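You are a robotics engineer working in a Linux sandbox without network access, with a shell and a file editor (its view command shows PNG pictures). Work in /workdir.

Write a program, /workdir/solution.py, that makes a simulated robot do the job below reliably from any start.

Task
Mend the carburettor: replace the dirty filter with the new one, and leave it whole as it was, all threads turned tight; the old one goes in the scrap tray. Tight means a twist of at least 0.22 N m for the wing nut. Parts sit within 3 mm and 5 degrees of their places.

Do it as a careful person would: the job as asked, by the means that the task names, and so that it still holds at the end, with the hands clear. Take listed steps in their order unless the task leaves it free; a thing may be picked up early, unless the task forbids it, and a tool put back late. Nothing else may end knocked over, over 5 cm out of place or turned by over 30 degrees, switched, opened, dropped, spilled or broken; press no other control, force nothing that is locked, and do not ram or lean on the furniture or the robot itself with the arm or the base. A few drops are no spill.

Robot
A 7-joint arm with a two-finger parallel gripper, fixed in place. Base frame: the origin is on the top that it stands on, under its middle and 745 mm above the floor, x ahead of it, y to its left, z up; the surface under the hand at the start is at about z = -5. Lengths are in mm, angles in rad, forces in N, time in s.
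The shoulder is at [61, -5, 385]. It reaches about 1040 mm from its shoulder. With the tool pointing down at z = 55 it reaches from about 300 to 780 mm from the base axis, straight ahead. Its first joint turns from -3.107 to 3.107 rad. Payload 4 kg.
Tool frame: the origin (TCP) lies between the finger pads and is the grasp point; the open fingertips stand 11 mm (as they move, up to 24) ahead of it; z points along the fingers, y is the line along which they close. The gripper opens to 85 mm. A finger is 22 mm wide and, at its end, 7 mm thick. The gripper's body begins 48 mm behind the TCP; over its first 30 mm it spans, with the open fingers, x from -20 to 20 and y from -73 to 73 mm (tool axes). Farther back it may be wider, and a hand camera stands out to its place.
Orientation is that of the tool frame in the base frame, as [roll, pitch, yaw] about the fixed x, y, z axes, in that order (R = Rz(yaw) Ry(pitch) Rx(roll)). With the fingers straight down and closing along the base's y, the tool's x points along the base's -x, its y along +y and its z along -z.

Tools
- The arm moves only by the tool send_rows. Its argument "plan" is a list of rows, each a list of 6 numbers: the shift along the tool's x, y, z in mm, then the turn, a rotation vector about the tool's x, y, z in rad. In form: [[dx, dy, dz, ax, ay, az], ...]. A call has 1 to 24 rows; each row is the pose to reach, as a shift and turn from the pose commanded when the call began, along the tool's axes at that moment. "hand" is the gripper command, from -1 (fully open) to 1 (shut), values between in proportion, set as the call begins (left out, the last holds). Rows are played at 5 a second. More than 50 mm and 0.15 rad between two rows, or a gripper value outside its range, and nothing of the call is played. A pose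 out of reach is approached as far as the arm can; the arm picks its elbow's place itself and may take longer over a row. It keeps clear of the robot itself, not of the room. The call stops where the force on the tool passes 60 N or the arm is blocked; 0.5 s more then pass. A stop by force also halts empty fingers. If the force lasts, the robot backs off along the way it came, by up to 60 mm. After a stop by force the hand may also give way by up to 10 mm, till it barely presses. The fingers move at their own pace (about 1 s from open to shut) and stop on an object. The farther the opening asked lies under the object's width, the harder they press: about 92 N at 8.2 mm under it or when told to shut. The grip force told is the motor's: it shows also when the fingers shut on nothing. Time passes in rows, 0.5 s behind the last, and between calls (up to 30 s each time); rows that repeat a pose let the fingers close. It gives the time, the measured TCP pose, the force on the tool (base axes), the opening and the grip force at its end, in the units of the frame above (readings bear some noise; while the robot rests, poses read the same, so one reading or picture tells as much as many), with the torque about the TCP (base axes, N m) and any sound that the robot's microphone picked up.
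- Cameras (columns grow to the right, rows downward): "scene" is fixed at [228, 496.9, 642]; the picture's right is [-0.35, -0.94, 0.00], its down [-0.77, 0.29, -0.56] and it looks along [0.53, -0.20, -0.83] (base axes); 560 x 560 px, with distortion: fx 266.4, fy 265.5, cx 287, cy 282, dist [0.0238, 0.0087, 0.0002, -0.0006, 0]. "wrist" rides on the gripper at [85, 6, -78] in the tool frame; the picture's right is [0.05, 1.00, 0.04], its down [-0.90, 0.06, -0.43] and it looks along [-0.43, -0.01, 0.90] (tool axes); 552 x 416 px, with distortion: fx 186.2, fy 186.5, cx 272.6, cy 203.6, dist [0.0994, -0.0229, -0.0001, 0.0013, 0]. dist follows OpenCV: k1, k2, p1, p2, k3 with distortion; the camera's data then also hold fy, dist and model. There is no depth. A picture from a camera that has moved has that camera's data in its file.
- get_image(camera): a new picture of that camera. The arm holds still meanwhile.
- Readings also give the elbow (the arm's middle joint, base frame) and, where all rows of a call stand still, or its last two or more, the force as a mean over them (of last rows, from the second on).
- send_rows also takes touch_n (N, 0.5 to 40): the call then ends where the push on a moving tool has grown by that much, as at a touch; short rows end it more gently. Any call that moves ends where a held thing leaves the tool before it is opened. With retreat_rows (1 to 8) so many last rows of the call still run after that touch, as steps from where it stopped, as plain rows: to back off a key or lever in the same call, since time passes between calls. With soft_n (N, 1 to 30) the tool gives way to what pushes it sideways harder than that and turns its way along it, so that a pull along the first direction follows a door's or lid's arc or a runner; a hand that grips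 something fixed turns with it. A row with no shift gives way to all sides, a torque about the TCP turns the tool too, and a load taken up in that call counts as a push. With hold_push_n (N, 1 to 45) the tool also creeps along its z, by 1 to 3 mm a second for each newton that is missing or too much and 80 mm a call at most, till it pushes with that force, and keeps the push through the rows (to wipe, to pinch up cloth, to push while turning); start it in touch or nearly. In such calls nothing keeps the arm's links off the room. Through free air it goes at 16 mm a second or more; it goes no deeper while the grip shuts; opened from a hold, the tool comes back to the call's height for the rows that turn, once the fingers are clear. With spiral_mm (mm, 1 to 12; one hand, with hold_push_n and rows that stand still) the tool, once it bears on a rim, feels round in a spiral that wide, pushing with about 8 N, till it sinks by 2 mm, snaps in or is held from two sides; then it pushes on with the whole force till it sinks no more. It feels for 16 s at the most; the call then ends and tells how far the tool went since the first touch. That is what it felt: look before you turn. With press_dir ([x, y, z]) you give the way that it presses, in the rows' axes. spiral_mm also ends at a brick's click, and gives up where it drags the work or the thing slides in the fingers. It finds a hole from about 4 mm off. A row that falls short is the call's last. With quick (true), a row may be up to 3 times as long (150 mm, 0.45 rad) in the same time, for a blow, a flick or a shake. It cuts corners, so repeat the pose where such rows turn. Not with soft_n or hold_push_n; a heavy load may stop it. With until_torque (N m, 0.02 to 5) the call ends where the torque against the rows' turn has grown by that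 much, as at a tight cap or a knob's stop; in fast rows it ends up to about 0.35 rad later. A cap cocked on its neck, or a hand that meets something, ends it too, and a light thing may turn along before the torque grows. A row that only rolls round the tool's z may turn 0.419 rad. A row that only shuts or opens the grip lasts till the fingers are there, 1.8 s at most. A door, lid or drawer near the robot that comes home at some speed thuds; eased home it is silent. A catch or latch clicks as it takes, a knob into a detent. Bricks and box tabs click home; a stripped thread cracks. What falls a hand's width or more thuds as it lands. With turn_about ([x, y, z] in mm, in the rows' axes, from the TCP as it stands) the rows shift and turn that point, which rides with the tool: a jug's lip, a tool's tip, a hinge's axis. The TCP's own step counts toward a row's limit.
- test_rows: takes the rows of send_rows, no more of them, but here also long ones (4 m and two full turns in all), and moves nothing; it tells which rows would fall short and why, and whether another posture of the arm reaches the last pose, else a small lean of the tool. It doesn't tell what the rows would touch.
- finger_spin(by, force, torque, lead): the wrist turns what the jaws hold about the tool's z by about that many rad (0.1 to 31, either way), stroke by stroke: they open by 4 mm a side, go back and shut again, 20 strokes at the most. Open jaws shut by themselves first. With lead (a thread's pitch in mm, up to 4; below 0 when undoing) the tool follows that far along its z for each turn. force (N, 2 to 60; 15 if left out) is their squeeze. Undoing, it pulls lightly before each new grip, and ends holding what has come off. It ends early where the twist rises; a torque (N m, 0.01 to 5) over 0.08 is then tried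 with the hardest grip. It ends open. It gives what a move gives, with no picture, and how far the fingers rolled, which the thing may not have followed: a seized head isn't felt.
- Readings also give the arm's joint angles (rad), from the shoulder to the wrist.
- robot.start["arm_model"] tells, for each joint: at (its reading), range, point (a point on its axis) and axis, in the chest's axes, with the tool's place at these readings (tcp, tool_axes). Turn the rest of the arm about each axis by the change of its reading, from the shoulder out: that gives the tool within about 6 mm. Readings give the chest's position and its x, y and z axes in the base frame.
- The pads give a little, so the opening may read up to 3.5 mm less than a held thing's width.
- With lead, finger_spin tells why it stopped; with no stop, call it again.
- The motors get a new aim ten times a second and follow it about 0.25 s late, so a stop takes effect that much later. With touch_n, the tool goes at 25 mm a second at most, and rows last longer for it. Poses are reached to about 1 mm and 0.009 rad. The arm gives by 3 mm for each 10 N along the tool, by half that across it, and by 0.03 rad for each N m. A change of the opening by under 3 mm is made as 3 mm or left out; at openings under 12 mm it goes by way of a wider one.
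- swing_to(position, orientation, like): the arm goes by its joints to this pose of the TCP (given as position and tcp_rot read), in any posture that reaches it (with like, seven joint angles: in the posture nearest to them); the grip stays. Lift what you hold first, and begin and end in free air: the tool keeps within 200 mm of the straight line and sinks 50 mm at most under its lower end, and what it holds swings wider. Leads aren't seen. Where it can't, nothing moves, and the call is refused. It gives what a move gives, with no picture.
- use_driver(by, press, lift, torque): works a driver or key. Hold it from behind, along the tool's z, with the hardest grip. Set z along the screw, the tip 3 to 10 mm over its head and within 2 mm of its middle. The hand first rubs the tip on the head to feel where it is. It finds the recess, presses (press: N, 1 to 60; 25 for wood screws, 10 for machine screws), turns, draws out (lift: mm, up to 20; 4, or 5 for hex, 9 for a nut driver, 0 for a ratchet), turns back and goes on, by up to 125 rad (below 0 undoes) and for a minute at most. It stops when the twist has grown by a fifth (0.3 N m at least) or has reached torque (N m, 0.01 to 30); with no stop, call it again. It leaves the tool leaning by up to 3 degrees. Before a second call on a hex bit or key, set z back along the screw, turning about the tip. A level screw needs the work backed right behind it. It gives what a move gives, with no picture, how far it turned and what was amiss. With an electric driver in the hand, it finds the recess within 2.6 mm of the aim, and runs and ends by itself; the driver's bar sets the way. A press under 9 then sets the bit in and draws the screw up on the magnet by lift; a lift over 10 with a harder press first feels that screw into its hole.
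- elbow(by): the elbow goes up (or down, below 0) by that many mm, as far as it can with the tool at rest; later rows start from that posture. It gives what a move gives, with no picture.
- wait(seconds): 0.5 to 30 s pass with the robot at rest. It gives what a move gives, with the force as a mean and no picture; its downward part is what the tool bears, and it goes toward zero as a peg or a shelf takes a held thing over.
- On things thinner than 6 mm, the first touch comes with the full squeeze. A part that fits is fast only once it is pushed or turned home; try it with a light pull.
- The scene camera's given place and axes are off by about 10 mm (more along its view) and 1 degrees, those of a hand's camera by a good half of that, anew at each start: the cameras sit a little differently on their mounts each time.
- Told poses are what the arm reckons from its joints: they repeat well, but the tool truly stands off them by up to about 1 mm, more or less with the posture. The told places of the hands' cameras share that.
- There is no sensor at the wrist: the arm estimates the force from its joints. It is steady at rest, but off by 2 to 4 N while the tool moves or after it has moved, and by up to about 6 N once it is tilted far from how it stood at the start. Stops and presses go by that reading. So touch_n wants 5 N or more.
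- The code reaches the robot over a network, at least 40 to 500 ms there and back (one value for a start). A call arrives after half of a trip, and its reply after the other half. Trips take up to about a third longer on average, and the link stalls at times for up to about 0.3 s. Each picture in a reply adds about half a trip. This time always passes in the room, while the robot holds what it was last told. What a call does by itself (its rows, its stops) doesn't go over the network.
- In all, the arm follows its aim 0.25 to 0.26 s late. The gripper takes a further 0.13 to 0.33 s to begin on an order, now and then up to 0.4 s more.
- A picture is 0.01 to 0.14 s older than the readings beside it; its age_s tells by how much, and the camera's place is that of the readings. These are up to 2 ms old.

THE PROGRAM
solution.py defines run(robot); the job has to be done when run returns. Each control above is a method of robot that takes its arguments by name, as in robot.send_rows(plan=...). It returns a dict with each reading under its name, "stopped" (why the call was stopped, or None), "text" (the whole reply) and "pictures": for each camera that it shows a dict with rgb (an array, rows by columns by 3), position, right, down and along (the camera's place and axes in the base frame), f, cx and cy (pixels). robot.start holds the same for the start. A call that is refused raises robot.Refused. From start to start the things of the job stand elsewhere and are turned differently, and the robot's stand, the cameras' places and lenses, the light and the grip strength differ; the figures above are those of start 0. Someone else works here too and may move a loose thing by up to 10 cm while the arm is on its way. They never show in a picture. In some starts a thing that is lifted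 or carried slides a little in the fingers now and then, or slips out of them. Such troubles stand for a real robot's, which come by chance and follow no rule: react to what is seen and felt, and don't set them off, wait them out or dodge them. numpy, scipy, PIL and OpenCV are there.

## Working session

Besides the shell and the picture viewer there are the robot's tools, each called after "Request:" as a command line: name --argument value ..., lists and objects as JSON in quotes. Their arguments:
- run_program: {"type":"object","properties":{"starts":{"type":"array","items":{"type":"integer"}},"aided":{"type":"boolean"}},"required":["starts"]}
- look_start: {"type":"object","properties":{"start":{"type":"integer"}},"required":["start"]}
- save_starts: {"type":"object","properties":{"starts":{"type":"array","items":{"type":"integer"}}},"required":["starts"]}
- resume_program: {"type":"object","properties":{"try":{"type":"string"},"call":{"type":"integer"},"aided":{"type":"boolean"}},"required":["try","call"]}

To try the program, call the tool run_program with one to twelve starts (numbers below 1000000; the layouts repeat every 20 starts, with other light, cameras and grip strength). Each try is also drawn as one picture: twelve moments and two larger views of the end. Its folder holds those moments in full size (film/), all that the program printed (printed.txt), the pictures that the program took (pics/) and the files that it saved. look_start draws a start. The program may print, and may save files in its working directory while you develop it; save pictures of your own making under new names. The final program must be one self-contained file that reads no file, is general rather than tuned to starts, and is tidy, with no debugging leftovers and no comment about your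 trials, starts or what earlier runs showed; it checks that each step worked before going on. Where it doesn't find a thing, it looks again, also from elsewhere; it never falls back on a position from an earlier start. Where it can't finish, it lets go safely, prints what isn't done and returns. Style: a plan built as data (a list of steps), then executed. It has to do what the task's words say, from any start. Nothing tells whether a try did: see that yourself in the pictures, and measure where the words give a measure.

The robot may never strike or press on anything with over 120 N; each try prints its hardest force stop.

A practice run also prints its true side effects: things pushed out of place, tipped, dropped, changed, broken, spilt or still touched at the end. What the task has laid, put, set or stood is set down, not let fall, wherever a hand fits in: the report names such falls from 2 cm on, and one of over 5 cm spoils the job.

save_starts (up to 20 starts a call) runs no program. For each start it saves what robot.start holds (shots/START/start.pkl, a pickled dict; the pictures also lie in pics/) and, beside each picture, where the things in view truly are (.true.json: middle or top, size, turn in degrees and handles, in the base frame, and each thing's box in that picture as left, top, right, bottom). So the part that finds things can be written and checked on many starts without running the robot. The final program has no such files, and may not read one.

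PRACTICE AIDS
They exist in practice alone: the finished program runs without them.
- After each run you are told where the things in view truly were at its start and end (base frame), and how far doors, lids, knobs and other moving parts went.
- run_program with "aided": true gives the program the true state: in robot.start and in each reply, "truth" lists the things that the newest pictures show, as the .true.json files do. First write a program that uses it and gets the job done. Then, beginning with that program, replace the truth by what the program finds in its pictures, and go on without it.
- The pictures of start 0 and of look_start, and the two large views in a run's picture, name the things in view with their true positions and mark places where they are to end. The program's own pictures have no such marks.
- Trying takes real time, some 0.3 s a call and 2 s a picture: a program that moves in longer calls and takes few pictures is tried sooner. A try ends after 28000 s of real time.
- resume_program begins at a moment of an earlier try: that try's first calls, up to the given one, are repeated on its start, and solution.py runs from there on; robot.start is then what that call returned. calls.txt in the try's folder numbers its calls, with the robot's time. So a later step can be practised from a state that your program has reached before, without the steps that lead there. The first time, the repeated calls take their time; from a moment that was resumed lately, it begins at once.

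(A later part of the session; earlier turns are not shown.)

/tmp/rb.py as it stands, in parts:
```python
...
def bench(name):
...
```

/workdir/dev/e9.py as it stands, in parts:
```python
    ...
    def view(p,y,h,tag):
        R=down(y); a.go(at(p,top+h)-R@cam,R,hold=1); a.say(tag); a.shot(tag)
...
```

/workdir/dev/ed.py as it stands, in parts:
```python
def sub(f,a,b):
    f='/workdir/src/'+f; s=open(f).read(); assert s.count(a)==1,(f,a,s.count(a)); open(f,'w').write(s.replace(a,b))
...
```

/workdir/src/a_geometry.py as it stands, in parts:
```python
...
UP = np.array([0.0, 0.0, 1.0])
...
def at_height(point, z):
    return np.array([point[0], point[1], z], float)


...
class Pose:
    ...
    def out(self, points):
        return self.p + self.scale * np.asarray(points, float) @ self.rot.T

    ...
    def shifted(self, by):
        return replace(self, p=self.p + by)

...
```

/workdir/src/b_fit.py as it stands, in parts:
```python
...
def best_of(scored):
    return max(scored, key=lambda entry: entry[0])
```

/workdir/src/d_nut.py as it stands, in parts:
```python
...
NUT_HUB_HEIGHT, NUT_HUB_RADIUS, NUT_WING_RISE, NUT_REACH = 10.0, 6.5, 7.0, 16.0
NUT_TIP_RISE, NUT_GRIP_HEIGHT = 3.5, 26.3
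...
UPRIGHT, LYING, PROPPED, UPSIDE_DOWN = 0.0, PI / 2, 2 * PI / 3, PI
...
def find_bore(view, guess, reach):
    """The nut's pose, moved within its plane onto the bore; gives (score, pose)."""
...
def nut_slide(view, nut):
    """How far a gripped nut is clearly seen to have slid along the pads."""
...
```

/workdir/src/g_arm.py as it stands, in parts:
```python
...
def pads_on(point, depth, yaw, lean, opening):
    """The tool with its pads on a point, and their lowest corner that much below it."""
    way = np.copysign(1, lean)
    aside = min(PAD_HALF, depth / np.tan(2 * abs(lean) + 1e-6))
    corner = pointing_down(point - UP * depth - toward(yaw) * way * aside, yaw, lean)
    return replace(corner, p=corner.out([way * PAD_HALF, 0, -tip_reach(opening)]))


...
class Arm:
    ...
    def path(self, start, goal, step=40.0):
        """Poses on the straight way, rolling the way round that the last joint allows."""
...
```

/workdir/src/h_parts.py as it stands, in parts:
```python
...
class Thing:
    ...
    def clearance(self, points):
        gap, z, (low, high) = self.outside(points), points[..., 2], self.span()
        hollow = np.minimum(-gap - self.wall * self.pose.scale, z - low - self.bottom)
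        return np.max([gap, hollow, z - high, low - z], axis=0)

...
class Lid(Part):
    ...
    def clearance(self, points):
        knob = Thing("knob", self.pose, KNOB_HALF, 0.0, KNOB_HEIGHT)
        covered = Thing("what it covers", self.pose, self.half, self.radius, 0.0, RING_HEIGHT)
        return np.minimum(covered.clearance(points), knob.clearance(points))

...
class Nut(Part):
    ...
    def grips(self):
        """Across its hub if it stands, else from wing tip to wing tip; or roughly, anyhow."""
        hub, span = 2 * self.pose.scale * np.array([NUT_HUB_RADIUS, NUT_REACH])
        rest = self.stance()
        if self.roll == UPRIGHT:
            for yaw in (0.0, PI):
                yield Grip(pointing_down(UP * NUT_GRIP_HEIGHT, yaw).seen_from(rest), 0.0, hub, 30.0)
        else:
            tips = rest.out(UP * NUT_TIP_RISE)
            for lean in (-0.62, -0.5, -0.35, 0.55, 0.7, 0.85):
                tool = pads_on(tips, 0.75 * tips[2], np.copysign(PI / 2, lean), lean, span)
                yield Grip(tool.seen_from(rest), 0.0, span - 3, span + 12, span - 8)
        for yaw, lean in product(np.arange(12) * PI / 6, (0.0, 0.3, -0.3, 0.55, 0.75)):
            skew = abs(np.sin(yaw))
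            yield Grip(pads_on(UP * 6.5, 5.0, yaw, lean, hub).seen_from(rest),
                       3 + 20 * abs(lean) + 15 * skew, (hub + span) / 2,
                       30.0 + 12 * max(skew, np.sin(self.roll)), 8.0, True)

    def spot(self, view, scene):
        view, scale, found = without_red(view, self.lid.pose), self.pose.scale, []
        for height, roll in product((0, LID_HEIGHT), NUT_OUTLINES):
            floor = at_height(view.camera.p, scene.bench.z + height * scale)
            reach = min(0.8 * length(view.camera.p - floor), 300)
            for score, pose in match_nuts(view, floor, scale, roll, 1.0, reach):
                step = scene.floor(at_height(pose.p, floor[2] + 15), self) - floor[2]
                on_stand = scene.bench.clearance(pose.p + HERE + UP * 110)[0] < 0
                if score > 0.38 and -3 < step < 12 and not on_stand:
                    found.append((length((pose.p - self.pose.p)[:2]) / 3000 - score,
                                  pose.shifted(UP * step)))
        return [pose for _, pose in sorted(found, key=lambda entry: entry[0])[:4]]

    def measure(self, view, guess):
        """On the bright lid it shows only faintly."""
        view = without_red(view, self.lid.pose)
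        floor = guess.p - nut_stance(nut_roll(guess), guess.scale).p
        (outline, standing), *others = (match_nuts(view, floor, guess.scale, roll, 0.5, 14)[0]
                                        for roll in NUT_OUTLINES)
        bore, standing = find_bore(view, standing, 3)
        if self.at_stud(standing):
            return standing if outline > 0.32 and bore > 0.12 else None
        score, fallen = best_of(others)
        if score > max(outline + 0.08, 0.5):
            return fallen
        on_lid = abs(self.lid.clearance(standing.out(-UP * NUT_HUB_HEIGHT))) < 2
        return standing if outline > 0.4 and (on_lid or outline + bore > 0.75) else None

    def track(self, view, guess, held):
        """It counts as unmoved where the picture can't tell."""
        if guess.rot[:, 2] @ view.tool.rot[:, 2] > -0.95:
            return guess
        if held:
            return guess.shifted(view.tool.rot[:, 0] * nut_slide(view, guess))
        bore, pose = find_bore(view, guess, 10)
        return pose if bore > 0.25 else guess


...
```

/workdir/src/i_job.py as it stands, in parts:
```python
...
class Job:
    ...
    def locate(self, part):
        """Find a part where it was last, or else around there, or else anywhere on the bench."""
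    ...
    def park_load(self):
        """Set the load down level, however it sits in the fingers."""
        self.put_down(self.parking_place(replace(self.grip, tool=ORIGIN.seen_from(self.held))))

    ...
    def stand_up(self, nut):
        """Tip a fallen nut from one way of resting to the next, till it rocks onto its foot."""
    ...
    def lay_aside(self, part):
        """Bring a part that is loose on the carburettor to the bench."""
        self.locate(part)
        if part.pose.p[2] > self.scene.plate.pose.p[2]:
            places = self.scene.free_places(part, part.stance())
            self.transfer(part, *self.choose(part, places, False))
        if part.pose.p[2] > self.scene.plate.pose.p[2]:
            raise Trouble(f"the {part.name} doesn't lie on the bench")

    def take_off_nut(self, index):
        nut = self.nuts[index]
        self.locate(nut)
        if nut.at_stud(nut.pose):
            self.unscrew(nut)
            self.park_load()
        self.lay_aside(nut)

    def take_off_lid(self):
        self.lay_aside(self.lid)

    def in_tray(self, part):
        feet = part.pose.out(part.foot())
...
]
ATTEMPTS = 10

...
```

```bash
cd /workdir && cat src/e_ring.py src/f_bench.py src/g_arm.py; cat dev/hook.py dev/resume.py dev/x2.py dev/ed.py; cat dev/s.sh dev/e.sh dev/t.sh dev/pics.py
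```

```text
# ---------------------------------------------------------------------------------- filters
# A filter's origin is the middle of its top face, with x along its length.

RING_SPINE, RING_OUTER, RING_INNER, RING_HEIGHT = 38.5, 51.5, 31.5, 41.0
RING_MIDDLE = (RING_OUTER + RING_INNER) / 2


def ring_shape(points):
    return RING_OUTER - RING_MIDDLE - np.abs(spine_distance(points, RING_SPINE) - RING_MIDDLE)


def ring_marks(view, pose, reach):
    """Measure the edges of a filter's top face close to where the pose puts them."""
    outer, outward = oval(RING_SPINE, RING_OUTER, 60)
    inner, inward = oval(RING_SPINE, RING_INNER, 40)
    points, normals = np.r_[outer, inner], np.r_[outward, -inward]
    offsets = np.arange(-9.0, reach + 1.1, 0.5)
    colours, in_sight = profiles(view, pose, points, normals, offsets)
    slopes = length(ndimage.gaussian_filter1d(np.log(colours + 15), 1.0, axis=1, order=1,
                                              mode="nearest"))
    edges = (slopes == ndimage.maximum_filter1d(slopes, 3)) & (np.abs(offsets) <= reach)
    nearest = np.argmax(edges * slopes / (slopes + 0.04) * np.exp(-(offsets / reach) ** 2 / 2), 1)
    around = np.abs(offsets - offsets[nearest, None]) < 1
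    shifts, steepness = peak_places(slopes * around, offsets)
    roughness = np.max(slopes * (offsets < shifts[:, None] - 3.5), axis=1)
    return Marks.seen(view, pose, points, normals, shifts, in_sight,
                      steepness > np.maximum(roughness, 0.03))


def fit_ring(view, pose, free, frame=None):
    """Refine a filter's pose; gives the share of its outline that agrees, and the pose."""
    for reach in (7, 5, 3, 4):
        marks = ring_marks(view, pose, reach)
        pose, _ = adjust(pose, [marks], free, frame=frame)
    eye = pose.into(view.camera.p)
    agreeing = np.sum(np.abs(marks.misses(pose)) < 1.3 * view.lens[0, 0] / length(eye))
    return agreeing / max(marks.sought, 40) * (eye[2] > 0.3 * length(eye)), pose


# ---------------------------------------------------------------------------------- the bench

def tints(rgb):
    """Warmth and pinkness of colours, whatever their brightness."""
    red, green, blue = np.moveaxis(np.log(rgb + 3), -1, 0)
    return red - blue, red + blue - 2 * green


def opened(mask, size):
    disc = cv2.getStructuringElement(cv2.MORPH_ELLIPSE, (size, size))
    return cv2.morphologyEx(mask.astype(np.uint8), cv2.MORPH_OPEN, disc) > 0


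def signed_distance(mask):
    return ndimage.distance_transform_edt(mask) - ndimage.distance_transform_edt(~mask)


class Bench:
    """The bench around the carburettor: its colour, where it is bare, and what else is on it."""
    STEP, HALF = np.array([4.0, 4.0, 10.0]), np.array([600.0, 440.0, 0.0])
    LOW, TALL = 60.0, 275.0

    def __init__(self, frame):
        self.frame, self.z = frame, frame.p[2]
        self.points = frame.out(grid(*self.HALF[:2], self.STEP[0]))
        self.grey = self.warmth = self.pinkness = self.colour = None
        self.room = self.edge = self.space = None

    def learn_colour(self, views):
        around = np.abs(length(self.points - self.frame.p) - 200) < 80
        seen = [(view.sample(self.points), view.shows(self.points)) for view in views]
        self.grey = np.percentile(tints(np.concatenate([c[s] for c, s in seen]))[0], 15)
        near = np.concatenate([c[s & around] for c, s in seen])
        warmth, pinkness = tints(near)
        warm = warmth > (self.grey + np.median(warmth)) / 2 + 0.03
        self.colour = np.median(near[warm & (pinkness < np.percentile(pinkness[warm], 20) + 0.12)],
                                axis=0)
        self.warmth, self.pinkness = tints(self.colour)

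    def compare(self, rgb):
        """Warmth from 0 (grey) to 1 (wood) and beyond, and pinkness above the wood's."""
        warmth, pinkness = tints(rgb)
        return (warmth - self.grey) / (self.warmth - self.grey), pinkness - self.pinkness

    def is_wood(self, rgb):
        warmth, pinkness = self.compare(rgb)
        return ((warmth > 0.62) & (warmth < 2.0) & (np.abs(pinkness) < 0.2)
                & (rgb[..., 0] > 0.45 * self.colour[0]))

    def chart(self, views, known):
        """Chart the room on the bench, and the space above things that are not in the list.

        Small ones count as low; broad ones count as leaflet stands, which rise toward the robot.
        """
        votes = 0.0
        for view in views:
            hidden = np.any([thing.hides(view, self.points) for thing in known], axis=0)
            wood = opened(self.is_wood(view.sample(self.points, blur(view.rgb, 1.0))) | hidden, 7)
            nearness = np.exp(-length((self.points - view.camera.p)[..., :2]) / 100)
            votes += nearness * (view.shows(self.points) & ~hidden) * np.where(wood, 1, -2)
        ground = (votes > 0) | np.any([thing.outside(self.points) < 10 for thing in known], axis=0)
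        labels, _ = ndimage.label(opened(ground, 7))
        ground = labels == labels[len(labels) // 2, labels.shape[1] // 2]
        outline = cv2.convexHull(np.argwhere(ground)[:, ::-1].astype(np.int32))
        inside = cv2.fillConvexPoly(np.zeros(ground.shape, np.uint8), outline, 1) > 0
        other = np.logical_or.accumulate(inside[::-1])[::-1] & ~ground & (votes < 0)
        self.edge = signed_distance(inside)[None] * self.STEP[0]
        self.room = signed_distance(inside & ~opened(~ground, 5))[None] * self.STEP[0]

        stands = ndimage.binary_dilation(opened(other, 29), iterations=9) & other
        depth = np.cumsum(stands[::-1], axis=0)[::-1] * self.STEP[0]
        heights = np.where(stands, np.minimum(20 + 4 * depth, self.TALL),
                           opened(other, 9) * self.LOW)
        levels = np.arange(0, self.TALL + 100, self.STEP[2])[:, None, None]
        self.space = ndimage.distance_transform_edt(levels >= heights, self.STEP[::-1])

    def cells(self, points):
        return (self.frame.into(points) + self.HALF) / self.STEP

    def read(self, chart, points):
        cells = np.moveaxis(self.cells(points)[..., ::-1], -1, 0)
        return ndimage.map_coordinates(chart, cells, order=1, mode="nearest")

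    def clearance(self, points):
        if self.space is None:
            return points[..., 2] - self.z - self.TALL
        return self.read(self.space, points) - 4


TRAY_HEIGHT, TRAY_FLOOR, TRAY_WALL = 30.0, 4.0, 4.0


def spot_trays(view, bench):
    """Red rectangles of a tray's size, each as the pose of its rim and its half sizes."""
    step = 2.0
    points = at_height(view.camera.p, bench.z + TRAY_HEIGHT) + grid(450, 450, step)
    warmth, pinkness = bench.compare(view.sample(points, blur(view.rgb, 1.0)))
    red = opened(ndimage.binary_fill_holes((warmth > 0.7) & (pinkness > 0.22) & view.shows(points)),
                 13)
    for outline in cv2.findContours(red.astype(np.uint8), cv2.RETR_EXTERNAL,
                                    cv2.CHAIN_APPROX_SIMPLE)[0]:
        middle, sides, degrees = cv2.minAreaRect(outline)
        half = np.array([max(sides), min(sides)]) * step / 2 - 2.5
        if 95 < half[0] < 170 and 60 < half[1] < 120 and cv2.contourArea(outline) > 0.87 * np.prod(sides):
            yaw = np.radians(degrees) + (PI / 2 if sides[1] > sides[0] else 0)
            yield flat(points[0, 0] + np.r_[middle, 0] * step, yaw), half

# ---------------------------------------------------------------------------------- the arm

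SHOULDER, WRIST_REACH, WRIST_BEHIND = np.array([60.0, 0.0, 385.0]), 721.0, 309.5
WIDE_OPEN, PAD_HALF = 85.0, 11.0
FREE_HEIGHT, MOST_LEAN = 350.0, 1.15


def azimuth(point):
    return np.arctan2(point[..., 1] - SHOULDER[1], point[..., 0] - SHOULDER[0])


def wrist_place(tool):
    return tool.out([0, 0, -WRIST_BEHIND])


def within_reach(tool, shifts=0.0):
    """Whether the arm takes this pose with ease, after each of the shifts."""
    wrist = wrist_place(tool) + shifts
    stretch, roll = length(wrist - SHOULDER), wrap(tool.yaw - azimuth(wrist))
    return (stretch < WRIST_REACH - 6) & (stretch > 300) & (np.abs(roll) < 2.3)


def drawn_in(tool):
    """The pose, moved toward the robot as far as the arm's reach asks for."""
    wrist = wrist_place(tool)
    reach = np.sqrt(WRIST_REACH ** 2 - (wrist - SHOULDER)[2] ** 2)
    return tool.shifted(-toward(azimuth(wrist)) * max(length((wrist - SHOULDER)[:2]) - reach, 0))


def pads_on(point, depth, yaw, lean, opening):
    """The tool with its pads on a point, and their lowest corner that much below it."""
    way = np.copysign(1, lean)
    aside = min(PAD_HALF, depth / np.tan(2 * abs(lean) + 1e-6))
    corner = pointing_down(point - UP * depth - toward(yaw) * way * aside, yaw, lean)
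    return replace(corner, p=corner.out([way * PAD_HALF, 0, -tip_reach(opening)]))


def hand_points(opening):
    """Corners of the fingers, the gripper's body, the camera and the wrist, in tool axes."""
    tip, half = tip_reach(opening), opening / 2
    slabs = [(-11, 11, half, tip), (-11, 11, half + 8, tip), (-13, 13, half + 14, tip - 20),
             (-18, 18, half + 26, tip - 42), (-20, 20, 63 + 0.12 * opening, -50),
             (-38, 38, 63, -90), (-68, -38, 30, -82), (-68, -38, 0, -82), (-68, -38, 30, -125),
             (65, 102, 48, -70), (65, 108, 48, -105), (65, 102, 16, -70), (-45, 92, 48, -150),
             (-45, 45, 45, -220), (-55, 55, 55, -290)]
    return np.array([[x, side * y, z] for low, high, y, z in slabs
                     for x in (low, (low + high) / 2, high) for side in (-1, 1)])


class Arm:
    """Moves in base coordinates; aim follows the pose that the robot was last told."""

    def __init__(self, robot):
        self.robot = robot
        self.mount = np.zeros(6)
        self.note(robot.start)
        self.aim, self.asked = self.tool, WIDE_OPEN
        self.told_eye = self.tool.into(robot.start["pictures"]["wrist"]["position"])

    def note(self, reply):
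        self.tool = Pose(np.array(reply["position"], float),
                         Rotation.from_euler("xyz", reply["tcp_rot"]).as_matrix())
        self.opening, self.squeeze = reply["width"], reply["grip_force"]
        self.joints, self.twist = reply["joint angles"], reply["moment"][2]

    @property
    def eye(self):
        return self.told_eye + self.mount[:3]

    @property
    def gripping(self):
        return self.squeeze > 6 and self.opening > 1.5

    def look(self):
        picture = self.robot.get_image(camera="wrist")["pictures"]["wrist"]
        return View(picture, self.tool, self.opening, self.mount)

    def play(self, poses, opening=None, **options):
        """Send poses as rows; gives why the call was stopped, if it was."""
        if any(pose.rot[2, 2] > -np.cos(MOST_LEAN) for pose in poses):
            raise Trouble("the hand would have to lean too far")
        steps = [pose.seen_from(self.aim) for pose in poses]
        if opening is not None:
            self.asked = opening
            options["hand"] = float(1 - 2 * opening / WIDE_OPEN)
        reply = self.robot.send_rows(plan=[np.r_[s.p, turn_vector(s.rot)].tolist() for s in steps],
                                     **options)
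        self.note(reply)
        stopped = reply["stopped"] or ("out of reach" if "out of reach" in reply["text"] else "")
        if "row's line" in stopped:
            way = poses[-1].p - self.aim.p
            self.aim = self.aim.shifted(way * (way @ (self.tool.p - self.aim.p)) / (way @ way + 1e-9))
        elif stopped or "hold_push_n" in options:
            self.aim = self.tool
        else:
            self.aim = poses[-1]
        return stopped

    def path(self, start, goal, step=40.0):
        """Poses on the straight way, rolling the way round that the last joint allows."""
        roll = wrap(goal.yaw - start.yaw)
        joint = self.joints[6] + roll - wrap(azimuth(goal.p) - azimuth(start.p))
        if abs(roll) > 0.2:
            roll += wrap(joint) - joint
        tip, way = turn_vector((yawed(roll) @ start.rot).T @ goal.rot), goal.p - start.p
        count = int(max(length(way) / step, (abs(roll) + length(tip)) / 0.14,
                        (length(way) + WRIST_BEHIND * abs(roll) * max(start.tilt, goal.tilt)) / 45,
                        (length(way) + WRIST_BEHIND * length(tip)) / 45)) + 1
        return [drawn_in(Pose(start.p + way * share,
                              yawed(roll * share) @ start.rot @ turn(tip * share)))
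                for share in np.arange(1, count + 1) / count]

    def follow(self, poses, opening=None, **options):
        """Play any number of poses; gives why they were stopped, if they were."""
        for first in range(0, len(poses), 24):
            stopped = self.play(poses[first:first + 24], opening, **options)
            if stopped:
                return stopped
        return ""

    def glide(self, goal, step=40.0, **options):
        poses = self.path(self.aim, goal, step)
        return self.follow(poses + poses[-1:], **options)

    def move(self, goal, step=40.0, exact=False, **options):
        """Go straight to a pose through free air, and make up for drift of the aim."""
        goal = drawn_in(goal)
        stopped = self.glide(goal, step, **options)
        drift = self.drift()
        if not stopped and drift.any():
            self.aim = self.aim.shifted(drift[:3]).turned(drift[3:])
            stopped = exact and self.glide(goal, step)
        if stopped:
            raise Trouble(stopped)
        if length(self.tool.p - goal.p) > 15:
            raise Trouble("the arm falls short")

    def drift(self):
        """How far the tool stands off the aim, where that is more than the arm's own steps."""
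        error = np.r_[self.tool.p - self.aim.p, turn_vector(self.tool.rot @ self.aim.rot.T)]
        grain = np.repeat([0.4, 0.004], 3)
        return np.where(np.abs(error) > 2 * grain, error - np.sign(error) * grain, 0.0)

    def feel(self, z, force=6.0):
        """Go slowly up or down to a height; tells whether something stopped the tool."""
        return bool(self.glide(self.aim.raised_to(z), 2.5, touch_n=force))

    def set_opening(self, opening):
        self.play([self.aim], opening)

    def roll(self, angle, rise=0.0, opening=None, pace=0.4, about=None, **options):
        """Turn about the vertical, after the fingers have gone to the opening."""
        count = int(abs(angle) / pace) + 1
        shares = np.arange(opening is None, count + 1) / count
        return self.follow([self.aim.turned(UP * angle * share, about).shifted(UP * rise * share)
                            for share in shares], opening, **options)

    def unwind(self):
        """Leave a posture in which the first joint faces backward, close to its end."""
        heading = float(azimuth(self.tool.p))
        if abs(wrap(self.joints[0] - heading)) > PI / 2:
            self.move(self.aim.raised_to(max(self.aim.p[2], FREE_HEIGHT)))
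            with suppress(self.robot.Refused):
                self.note(self.robot.swing_to(
                    position=self.aim.p.tolist(),
                    orientation=Rotation.from_matrix(self.aim.rot).as_euler("xyz").tolist(),
                    like=[heading, 0.5, 0.0, 1.5, 0.0, 1.0, 0.0]))
                self.aim = self.tool




# ---- dev logging
import builtins, pickle, traceback, sys
np.set_printoptions(precision=1, suppress=True, linewidth=220)
def T(*a):
    with open('trace.txt','a') as f: builtins.print(*a,file=f)
def print(*a):
    builtins.print(*[str(x)[:90] for x in a]); T('!!',*a)
def P(p): return 'None' if p is None else '%s y%.1f t%.1f'%(p.p,np.degrees(p.yaw),np.degrees(p.tilt))
class Spy:
    def __init__(s,r): s.r=r; s.start=r.start; s.Refused=r.Refused; s.last=r.start; s.n=0; s.k=0; s.truth=[]; s.arm=None
    def __getattr__(s,name):
        def call(**kw):
            o=getattr(s.r,name)(**kw); s.n+=1
            fr=[f.name for f in traceback.extract_stack() if f.name not in ('call','play','follow','glide','w','<listcomp>')]
            tag='/'.join(fr[-3:])
            if name=='get_image':
                s.truth=o.get('truth',[])
                st={k:v for k,v in s.last.items() if k not in('pictures','truth')}
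                with open('log.pkl','ab') as f: pickle.dump((tag,o,st,s.arm.mount.copy()),f)
                T('   c%d PIC %d'%(s.n,s.k),tag); s.k+=1
            else:
                s.last=o
                extra=[l[:70] for l in o['text'].split('\n') if not l.startswith(('chest','elbow','time','position','tcp_rot','ft_force','moment','width','grip_force','joint','mean force','stops so'))]
                p=Pose(np.array(o['position']),Rotation.from_euler('xyz',o['tcp_rot']).as_matrix())
                T('   c%d'%s.n,tag,'t',o['time'],P(p),'F',o['ft_force'],'Mz',o['moment'][2],'w',o['width'],'g',o['grip_force'],'q7 %.2f el %d'%(o['joint angles'][6],o['elbow'][2]),*extra)
            return o
        return call
SPY=None
def _truth(part,p):
    nm={'lid':'air cleaner lid'}.get(part.name,'wing nut' if 'nut' in part.name else part.name)
    c=[t for t in SPY.truth if t['name']==nm and 'centre' in t]
    if not c: return ''
    t=min(c,key=lambda t:length(np.array(t['centre'])-p.p)); return 'TRUE %s y%s t%s z%s'%(t['centre'],t['yaw'],t['tilt'],t['foot_top_z'])
def _wrapm(cls,name):
    f=cls.__dict__[name]
    def w(self,view,guess,*a,**k):
        r=f(self,view,guess,*a,**k); T(' *',name,self.name,P(r),'d',None if r is None else r.p-guess.p,_truth(self,r or guess)); return r
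    setattr(cls,name,w)
for c in (Lid,Filter,Nut):
    for n in ('measure','track'):
        if n in c.__dict__: _wrapm(c,n)
def _wrapf(name):
    f=globals()[name]
    def w(*a,**k):
        r=f(*a,**k); T('     ',name,'%.2f'%r[0]); return r
    globals()[name]=w
for n in ('find_bore','fit_ring'): _wrapf(n)
_mn=match_nuts
def match_nuts(*a):
    r=_mn(*a); T('      match_nuts',{0:'False',3:'True',4:'Prop',6:'Inv'}[round(2*a[3])],a[4],'%.2f'%r[0][0],P(r[0][1])); return r
_pu=Job.pick_up
def w(self,part,grip):
    T(' * pick_up',part.name,'rough',grip.rough,'cost %.1f'%grip.cost,'tool',P(part.pose.carry(grip.tool))); return _pu(self,part,grip)
Job.pick_up=w
_lower=Job.lower
def w(self,goal,*a,**k):
    T(' * lower',self.load.name,'goal',P(goal),'tool z %.1f'%tool_for(goal,self.held).p[2]); return _lower(self,goal,*a,**k)
Job.lower=w
_attempt=attempt
def attempt(job,name,*a):
    SPY.arm=job.arm; T('=====',name,'call',SPY.n)
    try:
        r=job.arm.robot; job.arm.robot=None
        import types; m=types.ModuleType('S'); m.__dict__.update(globals()); sys.modules['S']=m
        for v in list(globals().values()):
            if isinstance(v,type) and v.__module__==Job.__module__ and v is not Job: v.__module__='S'
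        Job.__module__='S'
        with open('job_%d.pkl'%SPY.n,'wb') as f: pickle.dump(job,f)
    except Exception as e: T('pickle',e)
    job.arm.robot=r
    ok=_attempt(job,name,*a)
    if 'measure' in name or 'find the wing' in name: T(' * seat',P(job.seat),'s %.3f'%job.seat.scale,job.arm.mount[:3],job.arm.mount[3:]*1000)
    return ok
_run=run
def run(robot):
    global SPY
    SPY=Spy(robot)
    try: _run(SPY)
    except Exception: T(traceback.format_exc()); raise


# ---- dev resume
def restore(robot,path):
    global SPY
    SPY=Spy(robot)
    import types; m=types.ModuleType('S'); m.__dict__.update(globals()); sys.modules['S']=m
    old=pickle.load(open('/workdir/runs/'+path,'rb'))
    if 'wrist' not in robot.start.get('pictures',{}):
        SPY.start=dict(robot.start,pictures=robot.get_image(camera='wrist')['pictures'])
    if 'position' not in SPY.start: SPY.start=dict(robot.wait(seconds=0.5),pictures=SPY.start['pictures'])
    SPY.last=SPY.start
    job=Job(SPY); SPY.arm=job.arm; job.arm.mount=old.arm.mount; job.arm.asked=job.arm.opening-1
    for k in ('seat','lid','tray','dirty','new','nuts','scene'): setattr(job,k,getattr(old,k))
    for p in [job.lid,job.dirty,job.new,*job.nuts]:
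        for k in ('hover','view_height'): p.__dict__.pop(k,None)
    for n in job.nuts: n.lid=job.lid
    job.scene.mishaps=[]
    if not hasattr(job.scene,'plate'):
        sc=job.scene; sc.plate=sc.things[0]; sc.plate.below=PLATE_THICKNESS; base=replace(job.seat,p=sc.bench.frame.p)
        sc.things+=[Thing("foot", base, FOOT_HALF, 0.0, FOOT_HEIGHT),Thing("body", base, BODY_HALF, 0.0, LID_HEIGHT - PLATE_DEPTH)]
    return job
def go_on(job,first,last=99):
    for e in PLAN[first:last]:
        if not attempt(job,*e): print('FAILED',e[0]); return
    print('done')
def guarded(f):
    def run(robot):
        try: f(robot)
        except Exception: T(traceback.format_exc()); raise
    return run
def true_nut(near):
    return min([t for t in SPY.truth if t['name']=='wing nut'],key=lambda t:length((np.array(t['centre'])-near)[:2]))
def recover(job,i):
    nut=job.nuts[i]; job.locate(nut); job.stand_up(nut)
    on_tip = flat(nut.stud+UP*7,azimuth(nut.stud) + PI / 2,nut.pose.scale)
    job.pick_up(nut, job.choose(nut, [Places(on_tip)], True)[0])
@guarded
def run(robot):
    global SPY
    SPY=Spy(robot); job=Job(SPY); arm=job.arm
    rng=np.random.default_rng(int(robot.start['pictures']['wrist']['rgb'].sum())%100000+SEED)
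    go_on(job,0,4); i=int(rng.integers(2)); nut=job.nuts[i]
    if not attempt(job,'off',Job.take_off_nut,i): return
    home=nut.pose.p
    if not attempt(job,'recover',recover,i): return
    for k in range(4):
        u=rng.choice([0.1,rng.uniform(0,1),rng.uniform(0,1),1.0]); z=nut.stud[2]+35 if u<1 else rng.uniform(60,150)
        try: job.travel(tool_for(flat(at_height(nut.stud*(1-u)+home*u,z),arm.tool.carry(job.held).yaw),job.held))
        except Trouble: pass
        arm.set_opening(30.0); n=SPY.n; job.let_go()
        ok=attempt(job,'drop%d'%k,recover,i); print('u %.2f'%u,ok,SPY.n-n)
        if not ok: return
    job.let_go()
SEED=0
def sub(f,a,b):
    f='/workdir/src/'+f; s=open(f).read(); assert s.count(a)==1,(f,a,s.count(a)); open(f,'w').write(s.replace(a,b))
def between(f,a,b,new):
    f='/workdir/src/'+f; s=open(f).read(); i=s.index(a); j=s.index(b,i+1) if b else len(s); open(f,'w').write(s[:i]+new+s[j:])
#!/bin/bash
# s.sh run : summary of events
awk '/PIC/{p=$3} /^   c[0-9]+ /{c=$1} /^ \* (measure|pick_up|lower)|^!!|^=====|leant|heard/{print c,"p" p,$0}' /workdir/runs/$1/trace.txt | sed -E 's/ q7 [-0-9.]+ el [0-9]+//; s/; the commanded.*//; s/  +/ /g; s/\.0([],])/\1/g; s/ d \[[^]]*\]| d None//; s/ wing nut//; s/\* //' | cut -c1-150
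#!/bin/bash
# e.sh run pattern before after
grep -vE "PIC|find_bore|match_nuts|fit_ring" /workdir/runs/$1/trace.txt | grep -m${5:-1} -B$3 -A${4:-0} -- "$2" | sed -E 's/ q7 [-0-9.]+ el [0-9]+//; s/stopped in row [0-9]+: the force on the tool changed.*/TOUCH/; s/; the commanded.*//; s/  +/ /g; s/\.0([],])/\1/g' | cut -c1-190; echo
#!/bin/bash
# t.sh run from to
awk -v a=$2 -v b=$3 '/^   c[0-9]+ /{n=substr($1,2)+0} n>=a&&n<=b' /workdir/runs/$1/trace.txt | cut -c1-${4:-230}
import sys; sys.path.insert(0,'/workdir/dev')
from data import *
ims=[]
for a in sys.argv[1:]:
    if '_' in a: vs=load('/workdir/runs/'+a)
    else:
        im=u8(vs[int(a)].rgb).copy(); cv2.putText(im,a,(5,20),0,0.7,(0,255,0),2); ims.append(im)
mont(ims,'/tmp/m.png',3)
```

```bash
cd /workdir && cat > /tmp/e1.py <<'EOF'
import sys; sys.path.insert(0,'/workdir/dev')
from ed import *
sub('h_parts.py','''            tips = rest.out(UP * NUT_TIP_RISE)
''','''            tips = at_height(rest.out(UP * NUT_TIP_RISE), 1.2)
''')
sub('h_parts.py','pads_on(tips, 0.75 * tips[2], np.copysign','pads_on(tips, 2.0, np.copysign')
sub('h_parts.py','if score > 0.38 and -3','if score > (0.3 if height else 0.38) and -3')
sub('h_parts.py','''        score, fallen = best_of(others)
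        if score > max(outline + 0.08, 0.5):
            return fallen
        on_lid = abs(self.lid.clearance(standing.out(-UP * NUT_HUB_HEIGHT))) < 2
        return standing if outline > 0.4 and (on_lid or outline + bore > 0.75) else None
''','''        score, fallen = best_of(others)
        on_lid = abs(self.lid.clearance(standing.out(-UP * NUT_HUB_HEIGHT))) < 2
        if score > max(outline + 0.08, 0.3 if on_lid else 0.5):
            return fallen
        return standing if outline > (0.3 if on_lid else max(0.4, 0.75 - bore)) else None
''')
sub('h_parts.py','''        if guess.rot[:, 2] @ view.tool.rot[:, 2] > -0.95:
            return guess
        if held:
            return guess.shifted(view.tool.rot[:, 0] * nut_slide(view, guess))
        bore, pose = find_bore(view, guess, 10)
        return pose if bore > 0.25 else guess
''','''        if held and guess.rot[:, 2] @ view.tool.rot[:, 2] < -0.95:
            return guess.shifted(view.tool.rot[:, 0] * nut_slide(view, guess))
        return guess
''')
EOF
python3 /tmp/e1.py; grep -n "lay_aside" src/*; ls runs | tail -30
```

```text
src/i_job.py:491:    def lay_aside(self, part):
src/i_job.py:506:        self.lay_aside(nut)
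src/i_job.py:509:        self.lay_aside(self.lid)
016_start0
017_start0
017_start1
017_start2
017_start3
017_start4
017_start5
017_start6
017_start7
017_start8
017_start9
018_start10
018_start11
018_start12
018_start13
018_start14
018_start15
018_start16
018_start17
018_start18
018_start19
019_start19
020_start19
021_start19
022_start1
022_start12
022_start17
022_start19
022_start4
022_start6
```

```bash
cd /workdir && cat > /tmp/e2.py <<'EOF'
import sys; sys.path.insert(0,'/workdir/dev')
from ed import *
sub('i_job.py','''        """Bring a part that is loose on the carburettor to the bench."""
        self.locate(part)
''','''        """Bring a part that was just located to the bench, if it is loose on the carburettor."""
''')
sub('i_job.py','''            self.park_load()
        self.lay_aside(nut)

    def take_off_lid(self):
''','''            self.park_load()
            self.locate(nut)
        self.lay_aside(nut)

    def take_off_lid(self):
        self.locate(self.lid)
''')
sub('i_job.py','''        self.locate(nut)
        self.stand_up(nut)
''','''        self.locate(nut)
        if nut.roll != UPRIGHT:
            self.lay_aside(nut)
            self.stand_up(nut)
''')
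sub('i_job.py','ATTEMPTS = 10','ATTEMPTS = 12')
EOF
python3 /tmp/e2.py; sed -i 's/^SEED=0/SEED=7/' dev/x2.py; dev/build.sh dev/resume.py dev/x2.py
```

```text
(no output)
```

Request:
run_program --starts '[2,5,8,11,14,16]' --aided true

```text
start 2: the program ran to its end; ended at 815 s after 285 calls; force stops 0; side effects: none; picture: runs/023_start2/film.png
truly, at the start (base frame, mm): new filter middle [767.0, 74.0, 13.0], turned 18.0 degrees; air cleaner lid middle [616.0, 224.0, 114.0], turned 132.0 degrees; wing nut middle [655.0, 180.0, 119.0], turned 132.0 degrees; wing nut middle [577.0, 267.0, 121.0], turned -129.0 degrees; dirty filter middle [616.0, 224.0, 85.0], turned 132.0 degrees; scrap tray top [469.0, 438.0, -5.0], turned 141.0 degrees; kit box leaflet middle [673.0, -234.0, 124.0], turned -48.0 degrees; hub bearing middle [333.0, -107.0, 2.0], turned -18.0 degrees; carburettor leaflet middle [298.0, 178.0, 124.0], turned 133.0 degrees; dust cap middle [250.0, -102.0, 2.0], turned -54.0 degrees; blue kit box left front ear middle [431.0, -310.0, -7.0], turned to -0.0 degrees (shut 90.0, open 0.0)
truly, at the end (base frame, mm): new filter middle [767.0, 74.0, 13.0], turned 18.0 degrees; air cleaner lid middle [616.0, 224.0, 114.0], turned 132.0 degrees; wing nut middle [727.0, 57.0, 0.0], turned -18.0 degrees; wing nut middle [577.0, 267.0, 121.0], turned -129.0 degrees; dirty filter middle [616.0, 224.0, 85.0], turned 131.0 degrees; scrap tray top [469.0, 438.0, -5.0], turned 141.0 degrees; kit box leaflet middle [673.0, -234.0, 124.0], turned -48.0 degrees; white lens middle [925.0, -93.0, 16.0], turned -176.0 degrees; hub bearing middle [333.0, -107.0, 2.0], turned -18.0 degrees; red lens middle [1007.0, -136.0, 16.0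], turned 91.0 degrees; orange lens middle [914.0, -257.0, 16.0], turned 150.0 degrees; carburettor leaflet middle [298.0, 178.0, 124.0], turned 133.0 degrees
truly, parts that move: blue kit box left front ear turns from 90 (shut) to 0 (open) degrees: -0 at the start, -0 to -0 on the way, -0 at the end; blue kit box left side turns from 90 (shut) to 0 (open) degrees: 0 at the start, 0 to 0 on the way, 0 at the end; blue kit box left back ear turns from 90 (shut) to 0 (open) degrees: 0 at the start, 0 to 0 on the way, 0 at the end; blue kit box left lid wing turns from 90 (shut) to 0 (open) degrees: 0 at the start, 0 to 0 on the way, 0 at the end
done
drop0: the hand has no room or reach for the right wing nut
drop0: stopped in row 14: the held thing left the tool; the commanded pose is now the meas
u 0.99 True 81
drop1: the hand has no room or reach for the right wing nut
drop1: the hand has no room or reach for the right wing nut
drop1: the hand has no room or reach for the right wing nut
drop1: the hand has no room or reach for the right wing nut
drop1: the hand has no room or reach for the right wing nut
drop1: the hand has no room or reach for the right wing nut
drop1: the hand has no room or reach for the right wing nut
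drop1: the hand has no room or reach for the right wing nut
drop1: the hand has no room or reach for the right wing nut
drop1: the hand has no room or reach for the right wing nut
drop1: the hand has no room or reach for the right wing nut
drop1: the hand has no room or reach for the right wing nut
u 0.45 False 59

start 5: the program ran to its end; ended at 552 s after 196 calls; force stops 0; side effects: none; picture: runs/023_start5/film.png
truly, at the start (base frame, mm): new filter middle [616.0, -438.0, 17.0], turned -16.0 degrees; air cleaner lid middle [570.0, -283.0, 120.0], turned 89.0 degrees; wing nut middle [568.0, -342.0, 127.0], turned 179.0 degrees; wing nut middle [571.0, -223.0, 126.0], turned 89.0 degrees; dirty filter middle [570.0, -283.0, 90.0], turned 89.0 degrees; scrap tray top [583.0, -17.0, -2.0], turned 80.0 degrees; carburettor leaflet middle [347.0, -190.0, 127.0], turned 80.0 degrees; kit box leaflet middle [299.0, -656.0, 127.0], turned -91.0 degrees
truly, at the end (base frame, mm): new filter middle [616.0, -438.0, 17.0], turned -16.0 degrees; air cleaner lid middle [570.0, -283.0, 120.0], turned 89.0 degrees; wing nut middle [568.0, -342.0, 127.0], turned 179.0 degrees; wing nut middle [463.0, -334.0, 1.0], turned 5.0 degrees; dirty filter middle [570.0, -283.0, 90.0], turned 89.0 degrees; scrap tray top [583.0, -17.0, -2.0], turned 80.0 degrees; carburettor leaflet middle [347.0, -190.0, 127.0], turned 80.0 degrees; scrap tray middle [583.0, -17.0, 10.0], turned 80.0 degrees
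truly, parts that move: blue kit box left front ear turns from 90 (shut) to 0 (open) degrees: -0 at the start, -0 to -0 on the way, -0 at the end; blue kit box left side turns from 90 (shut) to 0 (open) degrees: 0 at the start, 0 to 0 on the way, 0 at the end
done
drop0: the hand has no room or reach for the left wing nut
drop0: the hand has no room or reach for the left wing nut
drop0: the hand has no room or reach for the left wing nut
drop0: the hand has no room or reach for the left wing nut
drop0: the hand has no room or reach for the left wing nut
drop0: the hand has no room or reach for the left wing nut
drop0: the hand has no room or reach for the left wing nut
drop0: the hand has no room or reach for the left wing nut
drop0: the hand has no room or reach for the left wing nut
drop0: the hand has no room or reach for the left wing nut
drop0: the hand has no room or reach for the left wing nut
drop0: the hand has no room or reach for the left wing nut
u 0.51 False 59

start 8: the program ran to its end; ended at 484 s after 245 calls; force stops 0; side effects: none; picture: runs/023_start8/film.png
truly, at the start (base frame, mm): new filter middle [702.0, -229.0, 21.0], turned -155.0 degrees; air cleaner lid middle [621.0, -86.0, 122.0], turned 95.0 degrees; wing nut middle [626.0, -144.0, 129.0], turned 60.0 degrees; wing nut middle [616.0, -27.0, 128.0], turned 6.0 degrees; dirty filter middle [621.0, -86.0, 93.0], turned 95.0 degrees; scrap tray top [611.0, 149.0, 4.0], turned 99.0 degrees; scrap tray middle [611.0, 149.0, 15.0], turned 99.0 degrees; carburettor leaflet middle [310.0, -43.0, 132.0], turned 97.0 degrees
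truly, at the end (base frame, mm): new filter middle [702.0, -229.0, 21.0], turned -155.0 degrees; air cleaner lid middle [621.0, -86.0, 122.0], turned 95.0 degrees; wing nut middle [626.0, -144.0, 129.0], turned 60.0 degrees; wing nut middle [478.0, 34.0, 8.0], turned 52.0 degrees; dirty filter middle [621.0, -86.0, 93.0], turned 95.0 degrees; scrap tray top [611.0, 149.0, 4.0], turned 99.0 degrees; carburettor leaflet middle [310.0, -43.0, 132.0], turned 97.0 degrees; scrap tray middle [611.0, 149.0, 15.0], turned 99.0 degrees; dust cap middle [145.0, -123.0, 10.0], turned -47.0 degrees; hub bearing middle [166.0, -204.0, 11.0], turned -116.0 degrees
truly, parts that move: blue kit box left front ear turns from 90 (shut) to 0 (open) degrees: -0 at the start, -0 to -0 on the way, -0 at the end; blue kit box left side turns from 90 (shut) to 0 (open) degrees: 0 at the start, 0 to 0 on the way, 0 at the end; blue kit box inner wall turns from 90 (shut) to 0 (open) degrees: 0 at the start, 0 to 0 on the way, 0 at the end; blue kit box wall top turns from 90 (shut) to 0 (open) degrees: -0 at the start, -0 to -0 on the way, -0 at the end; blue kit box front wall turns from 90 (shut) to 0 (open) degrees: -0 at the start, -0 to -0 on the way, -0 at the end
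done
u 1.00 True 13
u 0.73 True 38
u 0.92 True 13
u 0.32 True 46

start 11: the program ran to its end; ended at 591 s after 306 calls; force stops 0; side effects: none; picture: runs/023_start11/film.png
truly, at the start (base frame, mm): new filter middle [534.0, -343.0, 19.0], turned 90.0 degrees; air cleaner lid middle [516.0, -155.0, 122.0], turned 96.0 degrees; wing nut middle [522.0, -215.0, 129.0], turned -126.0 degrees; wing nut middle [509.0, -96.0, 128.0], turned 96.0 degrees; dirty filter middle [516.0, -155.0, 93.0], turned 96.0 degrees; scrap tray top [519.0, 76.0, 0.0], turned 99.0 degrees; scrap tray middle [519.0, 76.0, 10.0], turned 99.0 degrees
truly, at the end (base frame, mm): new filter middle [534.0, -343.0, 19.0], turned 90.0 degrees; air cleaner lid middle [516.0, -156.0, 122.0], turned 96.0 degrees; wing nut middle [469.0, -500.0, 5.0], turned -40.0 degrees; wing nut middle [509.0, -96.0, 128.0], turned 96.0 degrees; dirty filter middle [516.0, -155.0, 93.0], turned 96.0 degrees; white lens middle [526.0, -589.0, 21.0], turned 86.0 degrees; kit box leaflet middle [297.0, -561.0, 129.0], turned -84.0 degrees; orange lens middle [528.0, -681.0, 21.0], turned 100.0 degrees; red lens middle [614.0, -648.0, 21.0], turned 111.0 degrees; knurled thumb nut middle [647.0, -774.0, 4.0], turned 47.0 degrees
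truly, parts that move: blue kit box front wall turns from 90 (shut) to 0 (open) degrees: -0 at the start, -0 to -0 on the way, -0 at the end; blue kit box left front ear turns from 90 (shut) to 0 (open) degrees: -0 at the start, -0 to -0 on the way, -0 at the end; blue kit box left side turns from 90 (shut) to 0 (open) degrees: 0 at the start, 0 to 0 on the way, 0 at the end; blue kit box inner wall turns from 90 (shut) to 0 (open) degrees: 0 at the start, 0 to 0 on the way, 0 at the end; blue kit box wall top turns from 90 (shut) to 0 (open) degrees: -0 at the start, -0 to -0 on the way, -0 at the end
done
u 0.10 True 92
u 0.23 True 38
u 0.10 True 13
u 0.51 True 12

start 14: the program ran to its end; ended at 559 s after 270 calls; force stops 0; side effects: none; picture: runs/023_start14/film.png
truly, at the start (base frame, mm): new filter middle [558.0, -402.0, 15.0], turned 11.0 degrees; air cleaner lid middle [579.0, -135.0, 116.0], turned 95.0 degrees; wing nut middle [583.0, -193.0, 121.0], turned 95.0 degrees; wing nut middle [574.0, -78.0, 122.0], turned 171.0 degrees; dirty filter middle [579.0, -135.0, 86.0], turned 95.0 degrees; scrap tray top [551.0, 121.0, -3.0], turned 96.0 degrees; carburettor leaflet middle [369.0, -5.0, 126.0], turned 103.0 degrees; scrap tray middle [551.0, 121.0, 7.0], turned 96.0 degrees
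truly, at the end (base frame, mm): new filter middle [558.0, -402.0, 15.0], turned 11.0 degrees; air cleaner lid middle [579.0, -136.0, 116.0], turned 95.0 degrees; wing nut middle [677.0, -296.0, 2.0], turned -176.0 degrees; wing nut middle [574.0, -78.0, 122.0], turned 171.0 degrees; dirty filter middle [579.0, -135.0, 86.0], turned 95.0 degrees; scrap tray top [551.0, 121.0, -3.0], turned 96.0 degrees; white lens middle [616.0, -538.0, 18.0], turned 128.0 degrees; orange lens middle [559.0, -653.0, 18.0], turned 134.0 degrees; red lens middle [719.0, -673.0, 18.0], turned 95.0 degrees; kit box leaflet middle [350.0, -536.0, 126.0], turned -85.0 degrees; carburettor leaflet middle [369.0, -5.0, 126.0], turned 103.0 degrees
truly, parts that move: blue kit box left front ear turns from 90 (shut) to 0 (open) degrees: -0 at the start, -0 to -0 on the way, -0 at the end; blue kit box left side turns from 90 (shut) to 0 (open) degrees: 0 at the start, 0 to 0 on the way, 0 at the end
done
u 0.10 True 38
u 0.21 True 14
u 0.76 True 41
u 1.00 True 16

start 16: the program ran to its end; ended at 565 s after 282 calls; force stops 0; side effects: none; picture: runs/023_start16/film.png
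truly, at the start (base frame, mm): new filter middle [740.0, 185.0, 16.0], turned -132.0 degrees; air cleaner lid middle [552.0, 342.0, 114.0], turned 136.0 degrees; wing nut middle [593.0, 302.0, 121.0], turned 80.0 degrees; wing nut middle [512.0, 381.0, 119.0], turned 136.0 degrees; dirty filter middle [552.0, 342.0, 86.0], turned 136.0 degrees; scrap tray top [384.0, 520.0, -2.0], turned 140.0 degrees; carburettor leaflet middle [277.0, 287.0, 127.0], turned 125.0 degrees; scrap tray middle [384.0, 520.0, 9.0], turned 140.0 degrees
truly, at the end (base frame, mm): new filter middle [740.0, 185.0, 16.0], turned -132.0 degrees; air cleaner lid middle [552.0, 343.0, 114.0], turned 136.0 degrees; wing nut middle [593.0, 302.0, 121.0], turned 79.0 degrees; wing nut middle [588.0, 173.0, 3.0], turned 158.0 degrees; dirty filter middle [552.0, 342.0, 86.0], turned 135.0 degrees; scrap tray top [384.0, 520.0, -2.0], turned 140.0 degrees; kit box leaflet middle [640.0, -111.0, 127.0], turned -44.0 degrees; white lens middle [858.0, 51.0, 21.0], turned 85.0 degrees; carburettor leaflet middle [277.0, 287.0, 127.0], turned 125.0 degrees; blue kit box left front ear middle [451.0, -116.0, -4.0], turned to -0.0 degrees (shut 90.0, open 0.0); hub bearing middle [299.0, -36.0, 5.0], turned -7.0 degrees; blue kit box left side middle [506.0, -208.0, -4.0], turned to 0.0 degrees (shut 90.0, open 0.0); orange lens middle [892.0, -95.0, 21.0], turned 154.0 degrees; blue kit box inner wall middle [328.0, -126.0, -4.0], turned to 0.0 degrees (shut 90.0, open 0.0); scrap tray middle [384.0, 520.0, 9.0], turned 140.0 degrees
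truly, parts that move: blue kit box left front ear turns from 90 (shut) to 0 (open) degrees: -0 at the start, -0 to -0 on the way, -0 at the end; blue kit box left side turns from 90 (shut) to 0 (open) degrees: 0 at the start, 0 to 0 on the way, 0 at the end; blue kit box inner wall turns from 90 (shut) to 0 (open) degrees: 0 at the start, 0 to 0 on the way, 0 at the end; blue kit box wall top turns from 90 (shut) to 0 (open) degrees: -0 at the start, -0 to -0 on the way, -0 at the end; blue kit box front wall turns from 90 (shut) to 0 (open) degrees: -0 at the start, -0 to -0 on the way, -0 at the end
done
u 0.10 True 13
u 0.10 True 36
u 0.06 True 37
u 0.34 True 39
```

```bash
cd /workdir && dev/s.sh 023_start5 | tail -32 | head -14; ls runs/023_start5/pics | tail -3; dev/s.sh 023_start11 | sed -n '/drop0/,/drop1/p'
```

```text
c121 p21 measure left [ 480.2 -510.8 4.7] y156.4 t0.0 TRUE [481, -510, 3] y-22.0 t0 z[-6, 12]
c121 p21 ===== recover call 121
c123 p22 measure left [ 480.5 -510.9 4.7] y159.4 t0.0 TRUE [481, -510, 3] y-22.0 t0 z[-6, 12]
c123 p22 pick_up left rough False cost 0.0 tool [ 480.5 -510.9 20.7] y-20.6 t0.0
c138 p25 ===== drop0 call 138
c141 p26 measure left None TRUE [463, -334, 1] y5.0 t90 z[-10, 13]
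c145 p27 measure left None TRUE [568, -342, 127] y179.0 t0 z[118, 136]
c150 p29 measure left [ 463.1 -333.6 1.1] y-173.5 t90.0 TRUE [463, -334, 1] y5.0 t90 z[-10, 13]
c150 p29 !! drop0: the hand has no room or reach for the left
c153 p30 measure left [ 463.1 -334.1 1.1] y-173.5 t90.0 TRUE [463, -334, 1] y5.0 t90 z[-10, 13]
c153 p30 !! drop0: the hand has no room or reach for the left
c156 p31 measure left [ 463.1 -334.1 1.1] y-176.5 t90.0 TRUE [463, -334, 1] y5.0 t90 z[-10, 13]
c156 p31 !! drop0: the hand has no room or reach for the left
c160 p32 measure left [ 462.6 -335.1 1.1] y-170.5 t90.0 TRUE [463, -334, 1] y5.0 t90 z[-10, 13]
233_wrist.png
238_wrist.json
238_wrist.png
c132 p26 ===== drop0 call 132
c135 p27 measure right None TRUE [539, -230, 125] y111.0 t121 z[115, 136]
c138 p28 measure right None TRUE [539, -230, 125] y111.0 t121 z[115, 136]
c143 p30 measure right [ 539.2 -228.9 124.5] y108.3 t60.0 TRUE [539, -230, 125] y111.0 t121 z[115, 136]
c143 p30 pick_up right rough True cost 3.0 tool [ 539.2 -228.9 144.4] y-71.7 t0.0
c160 p36 lower right goal [ 660. -260.1 1.7] y141.2 t60.0 tool z 24.8
c167 p37 measure right [ 660.6 -263.4 2.6] y141.4 t90.0 TRUE [660, -265, 3] y142.0 t90 z[-4, 10]
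c167 p37 pick_up right rough False cost 0.0 tool [ 662.9 -260.6 20.7] y51.4 t20.1
c182 p43 lower right goal [ 646.8 -249.5 2.6] y118.7 t90.0 tool z 21.9
c190 p44 measure right [ 644.6 -246.8 2.6] y117.3 t90.0 TRUE [644, -248, 3] y120.0 t90 z[-9, 14]
c190 p44 pick_up right rough False cost 0.0 tool [ 647.8 -245.2 20.7] y27.3 t20.1
c208 p50 lower right goal [ 652.2 -188.5 8. ] y-16.3 t24.1 tool z 19.5
c214 p51 measure right [ 653.2 -181.1 6.2] y147.4 t0.0 TRUE [653, -182, 5] y-35.0 t0 z[-4, 14]
c214 p51 pick_up right rough False cost 0.0 tool [ 653.2 -181.1 22.1] y-32.6 t0.0
c223 p54 !! u 0.10 True 92
c226 p54 c226 run/run/set_opening t 446.7 [ 509. -279.9 180.1] y-32.6 t0.1 F [-0.5, -0.2, 0.7] Mz -0.07 w 30.0 g 0.0 heard: thud
c227 p54 ===== drop1 call 227
```

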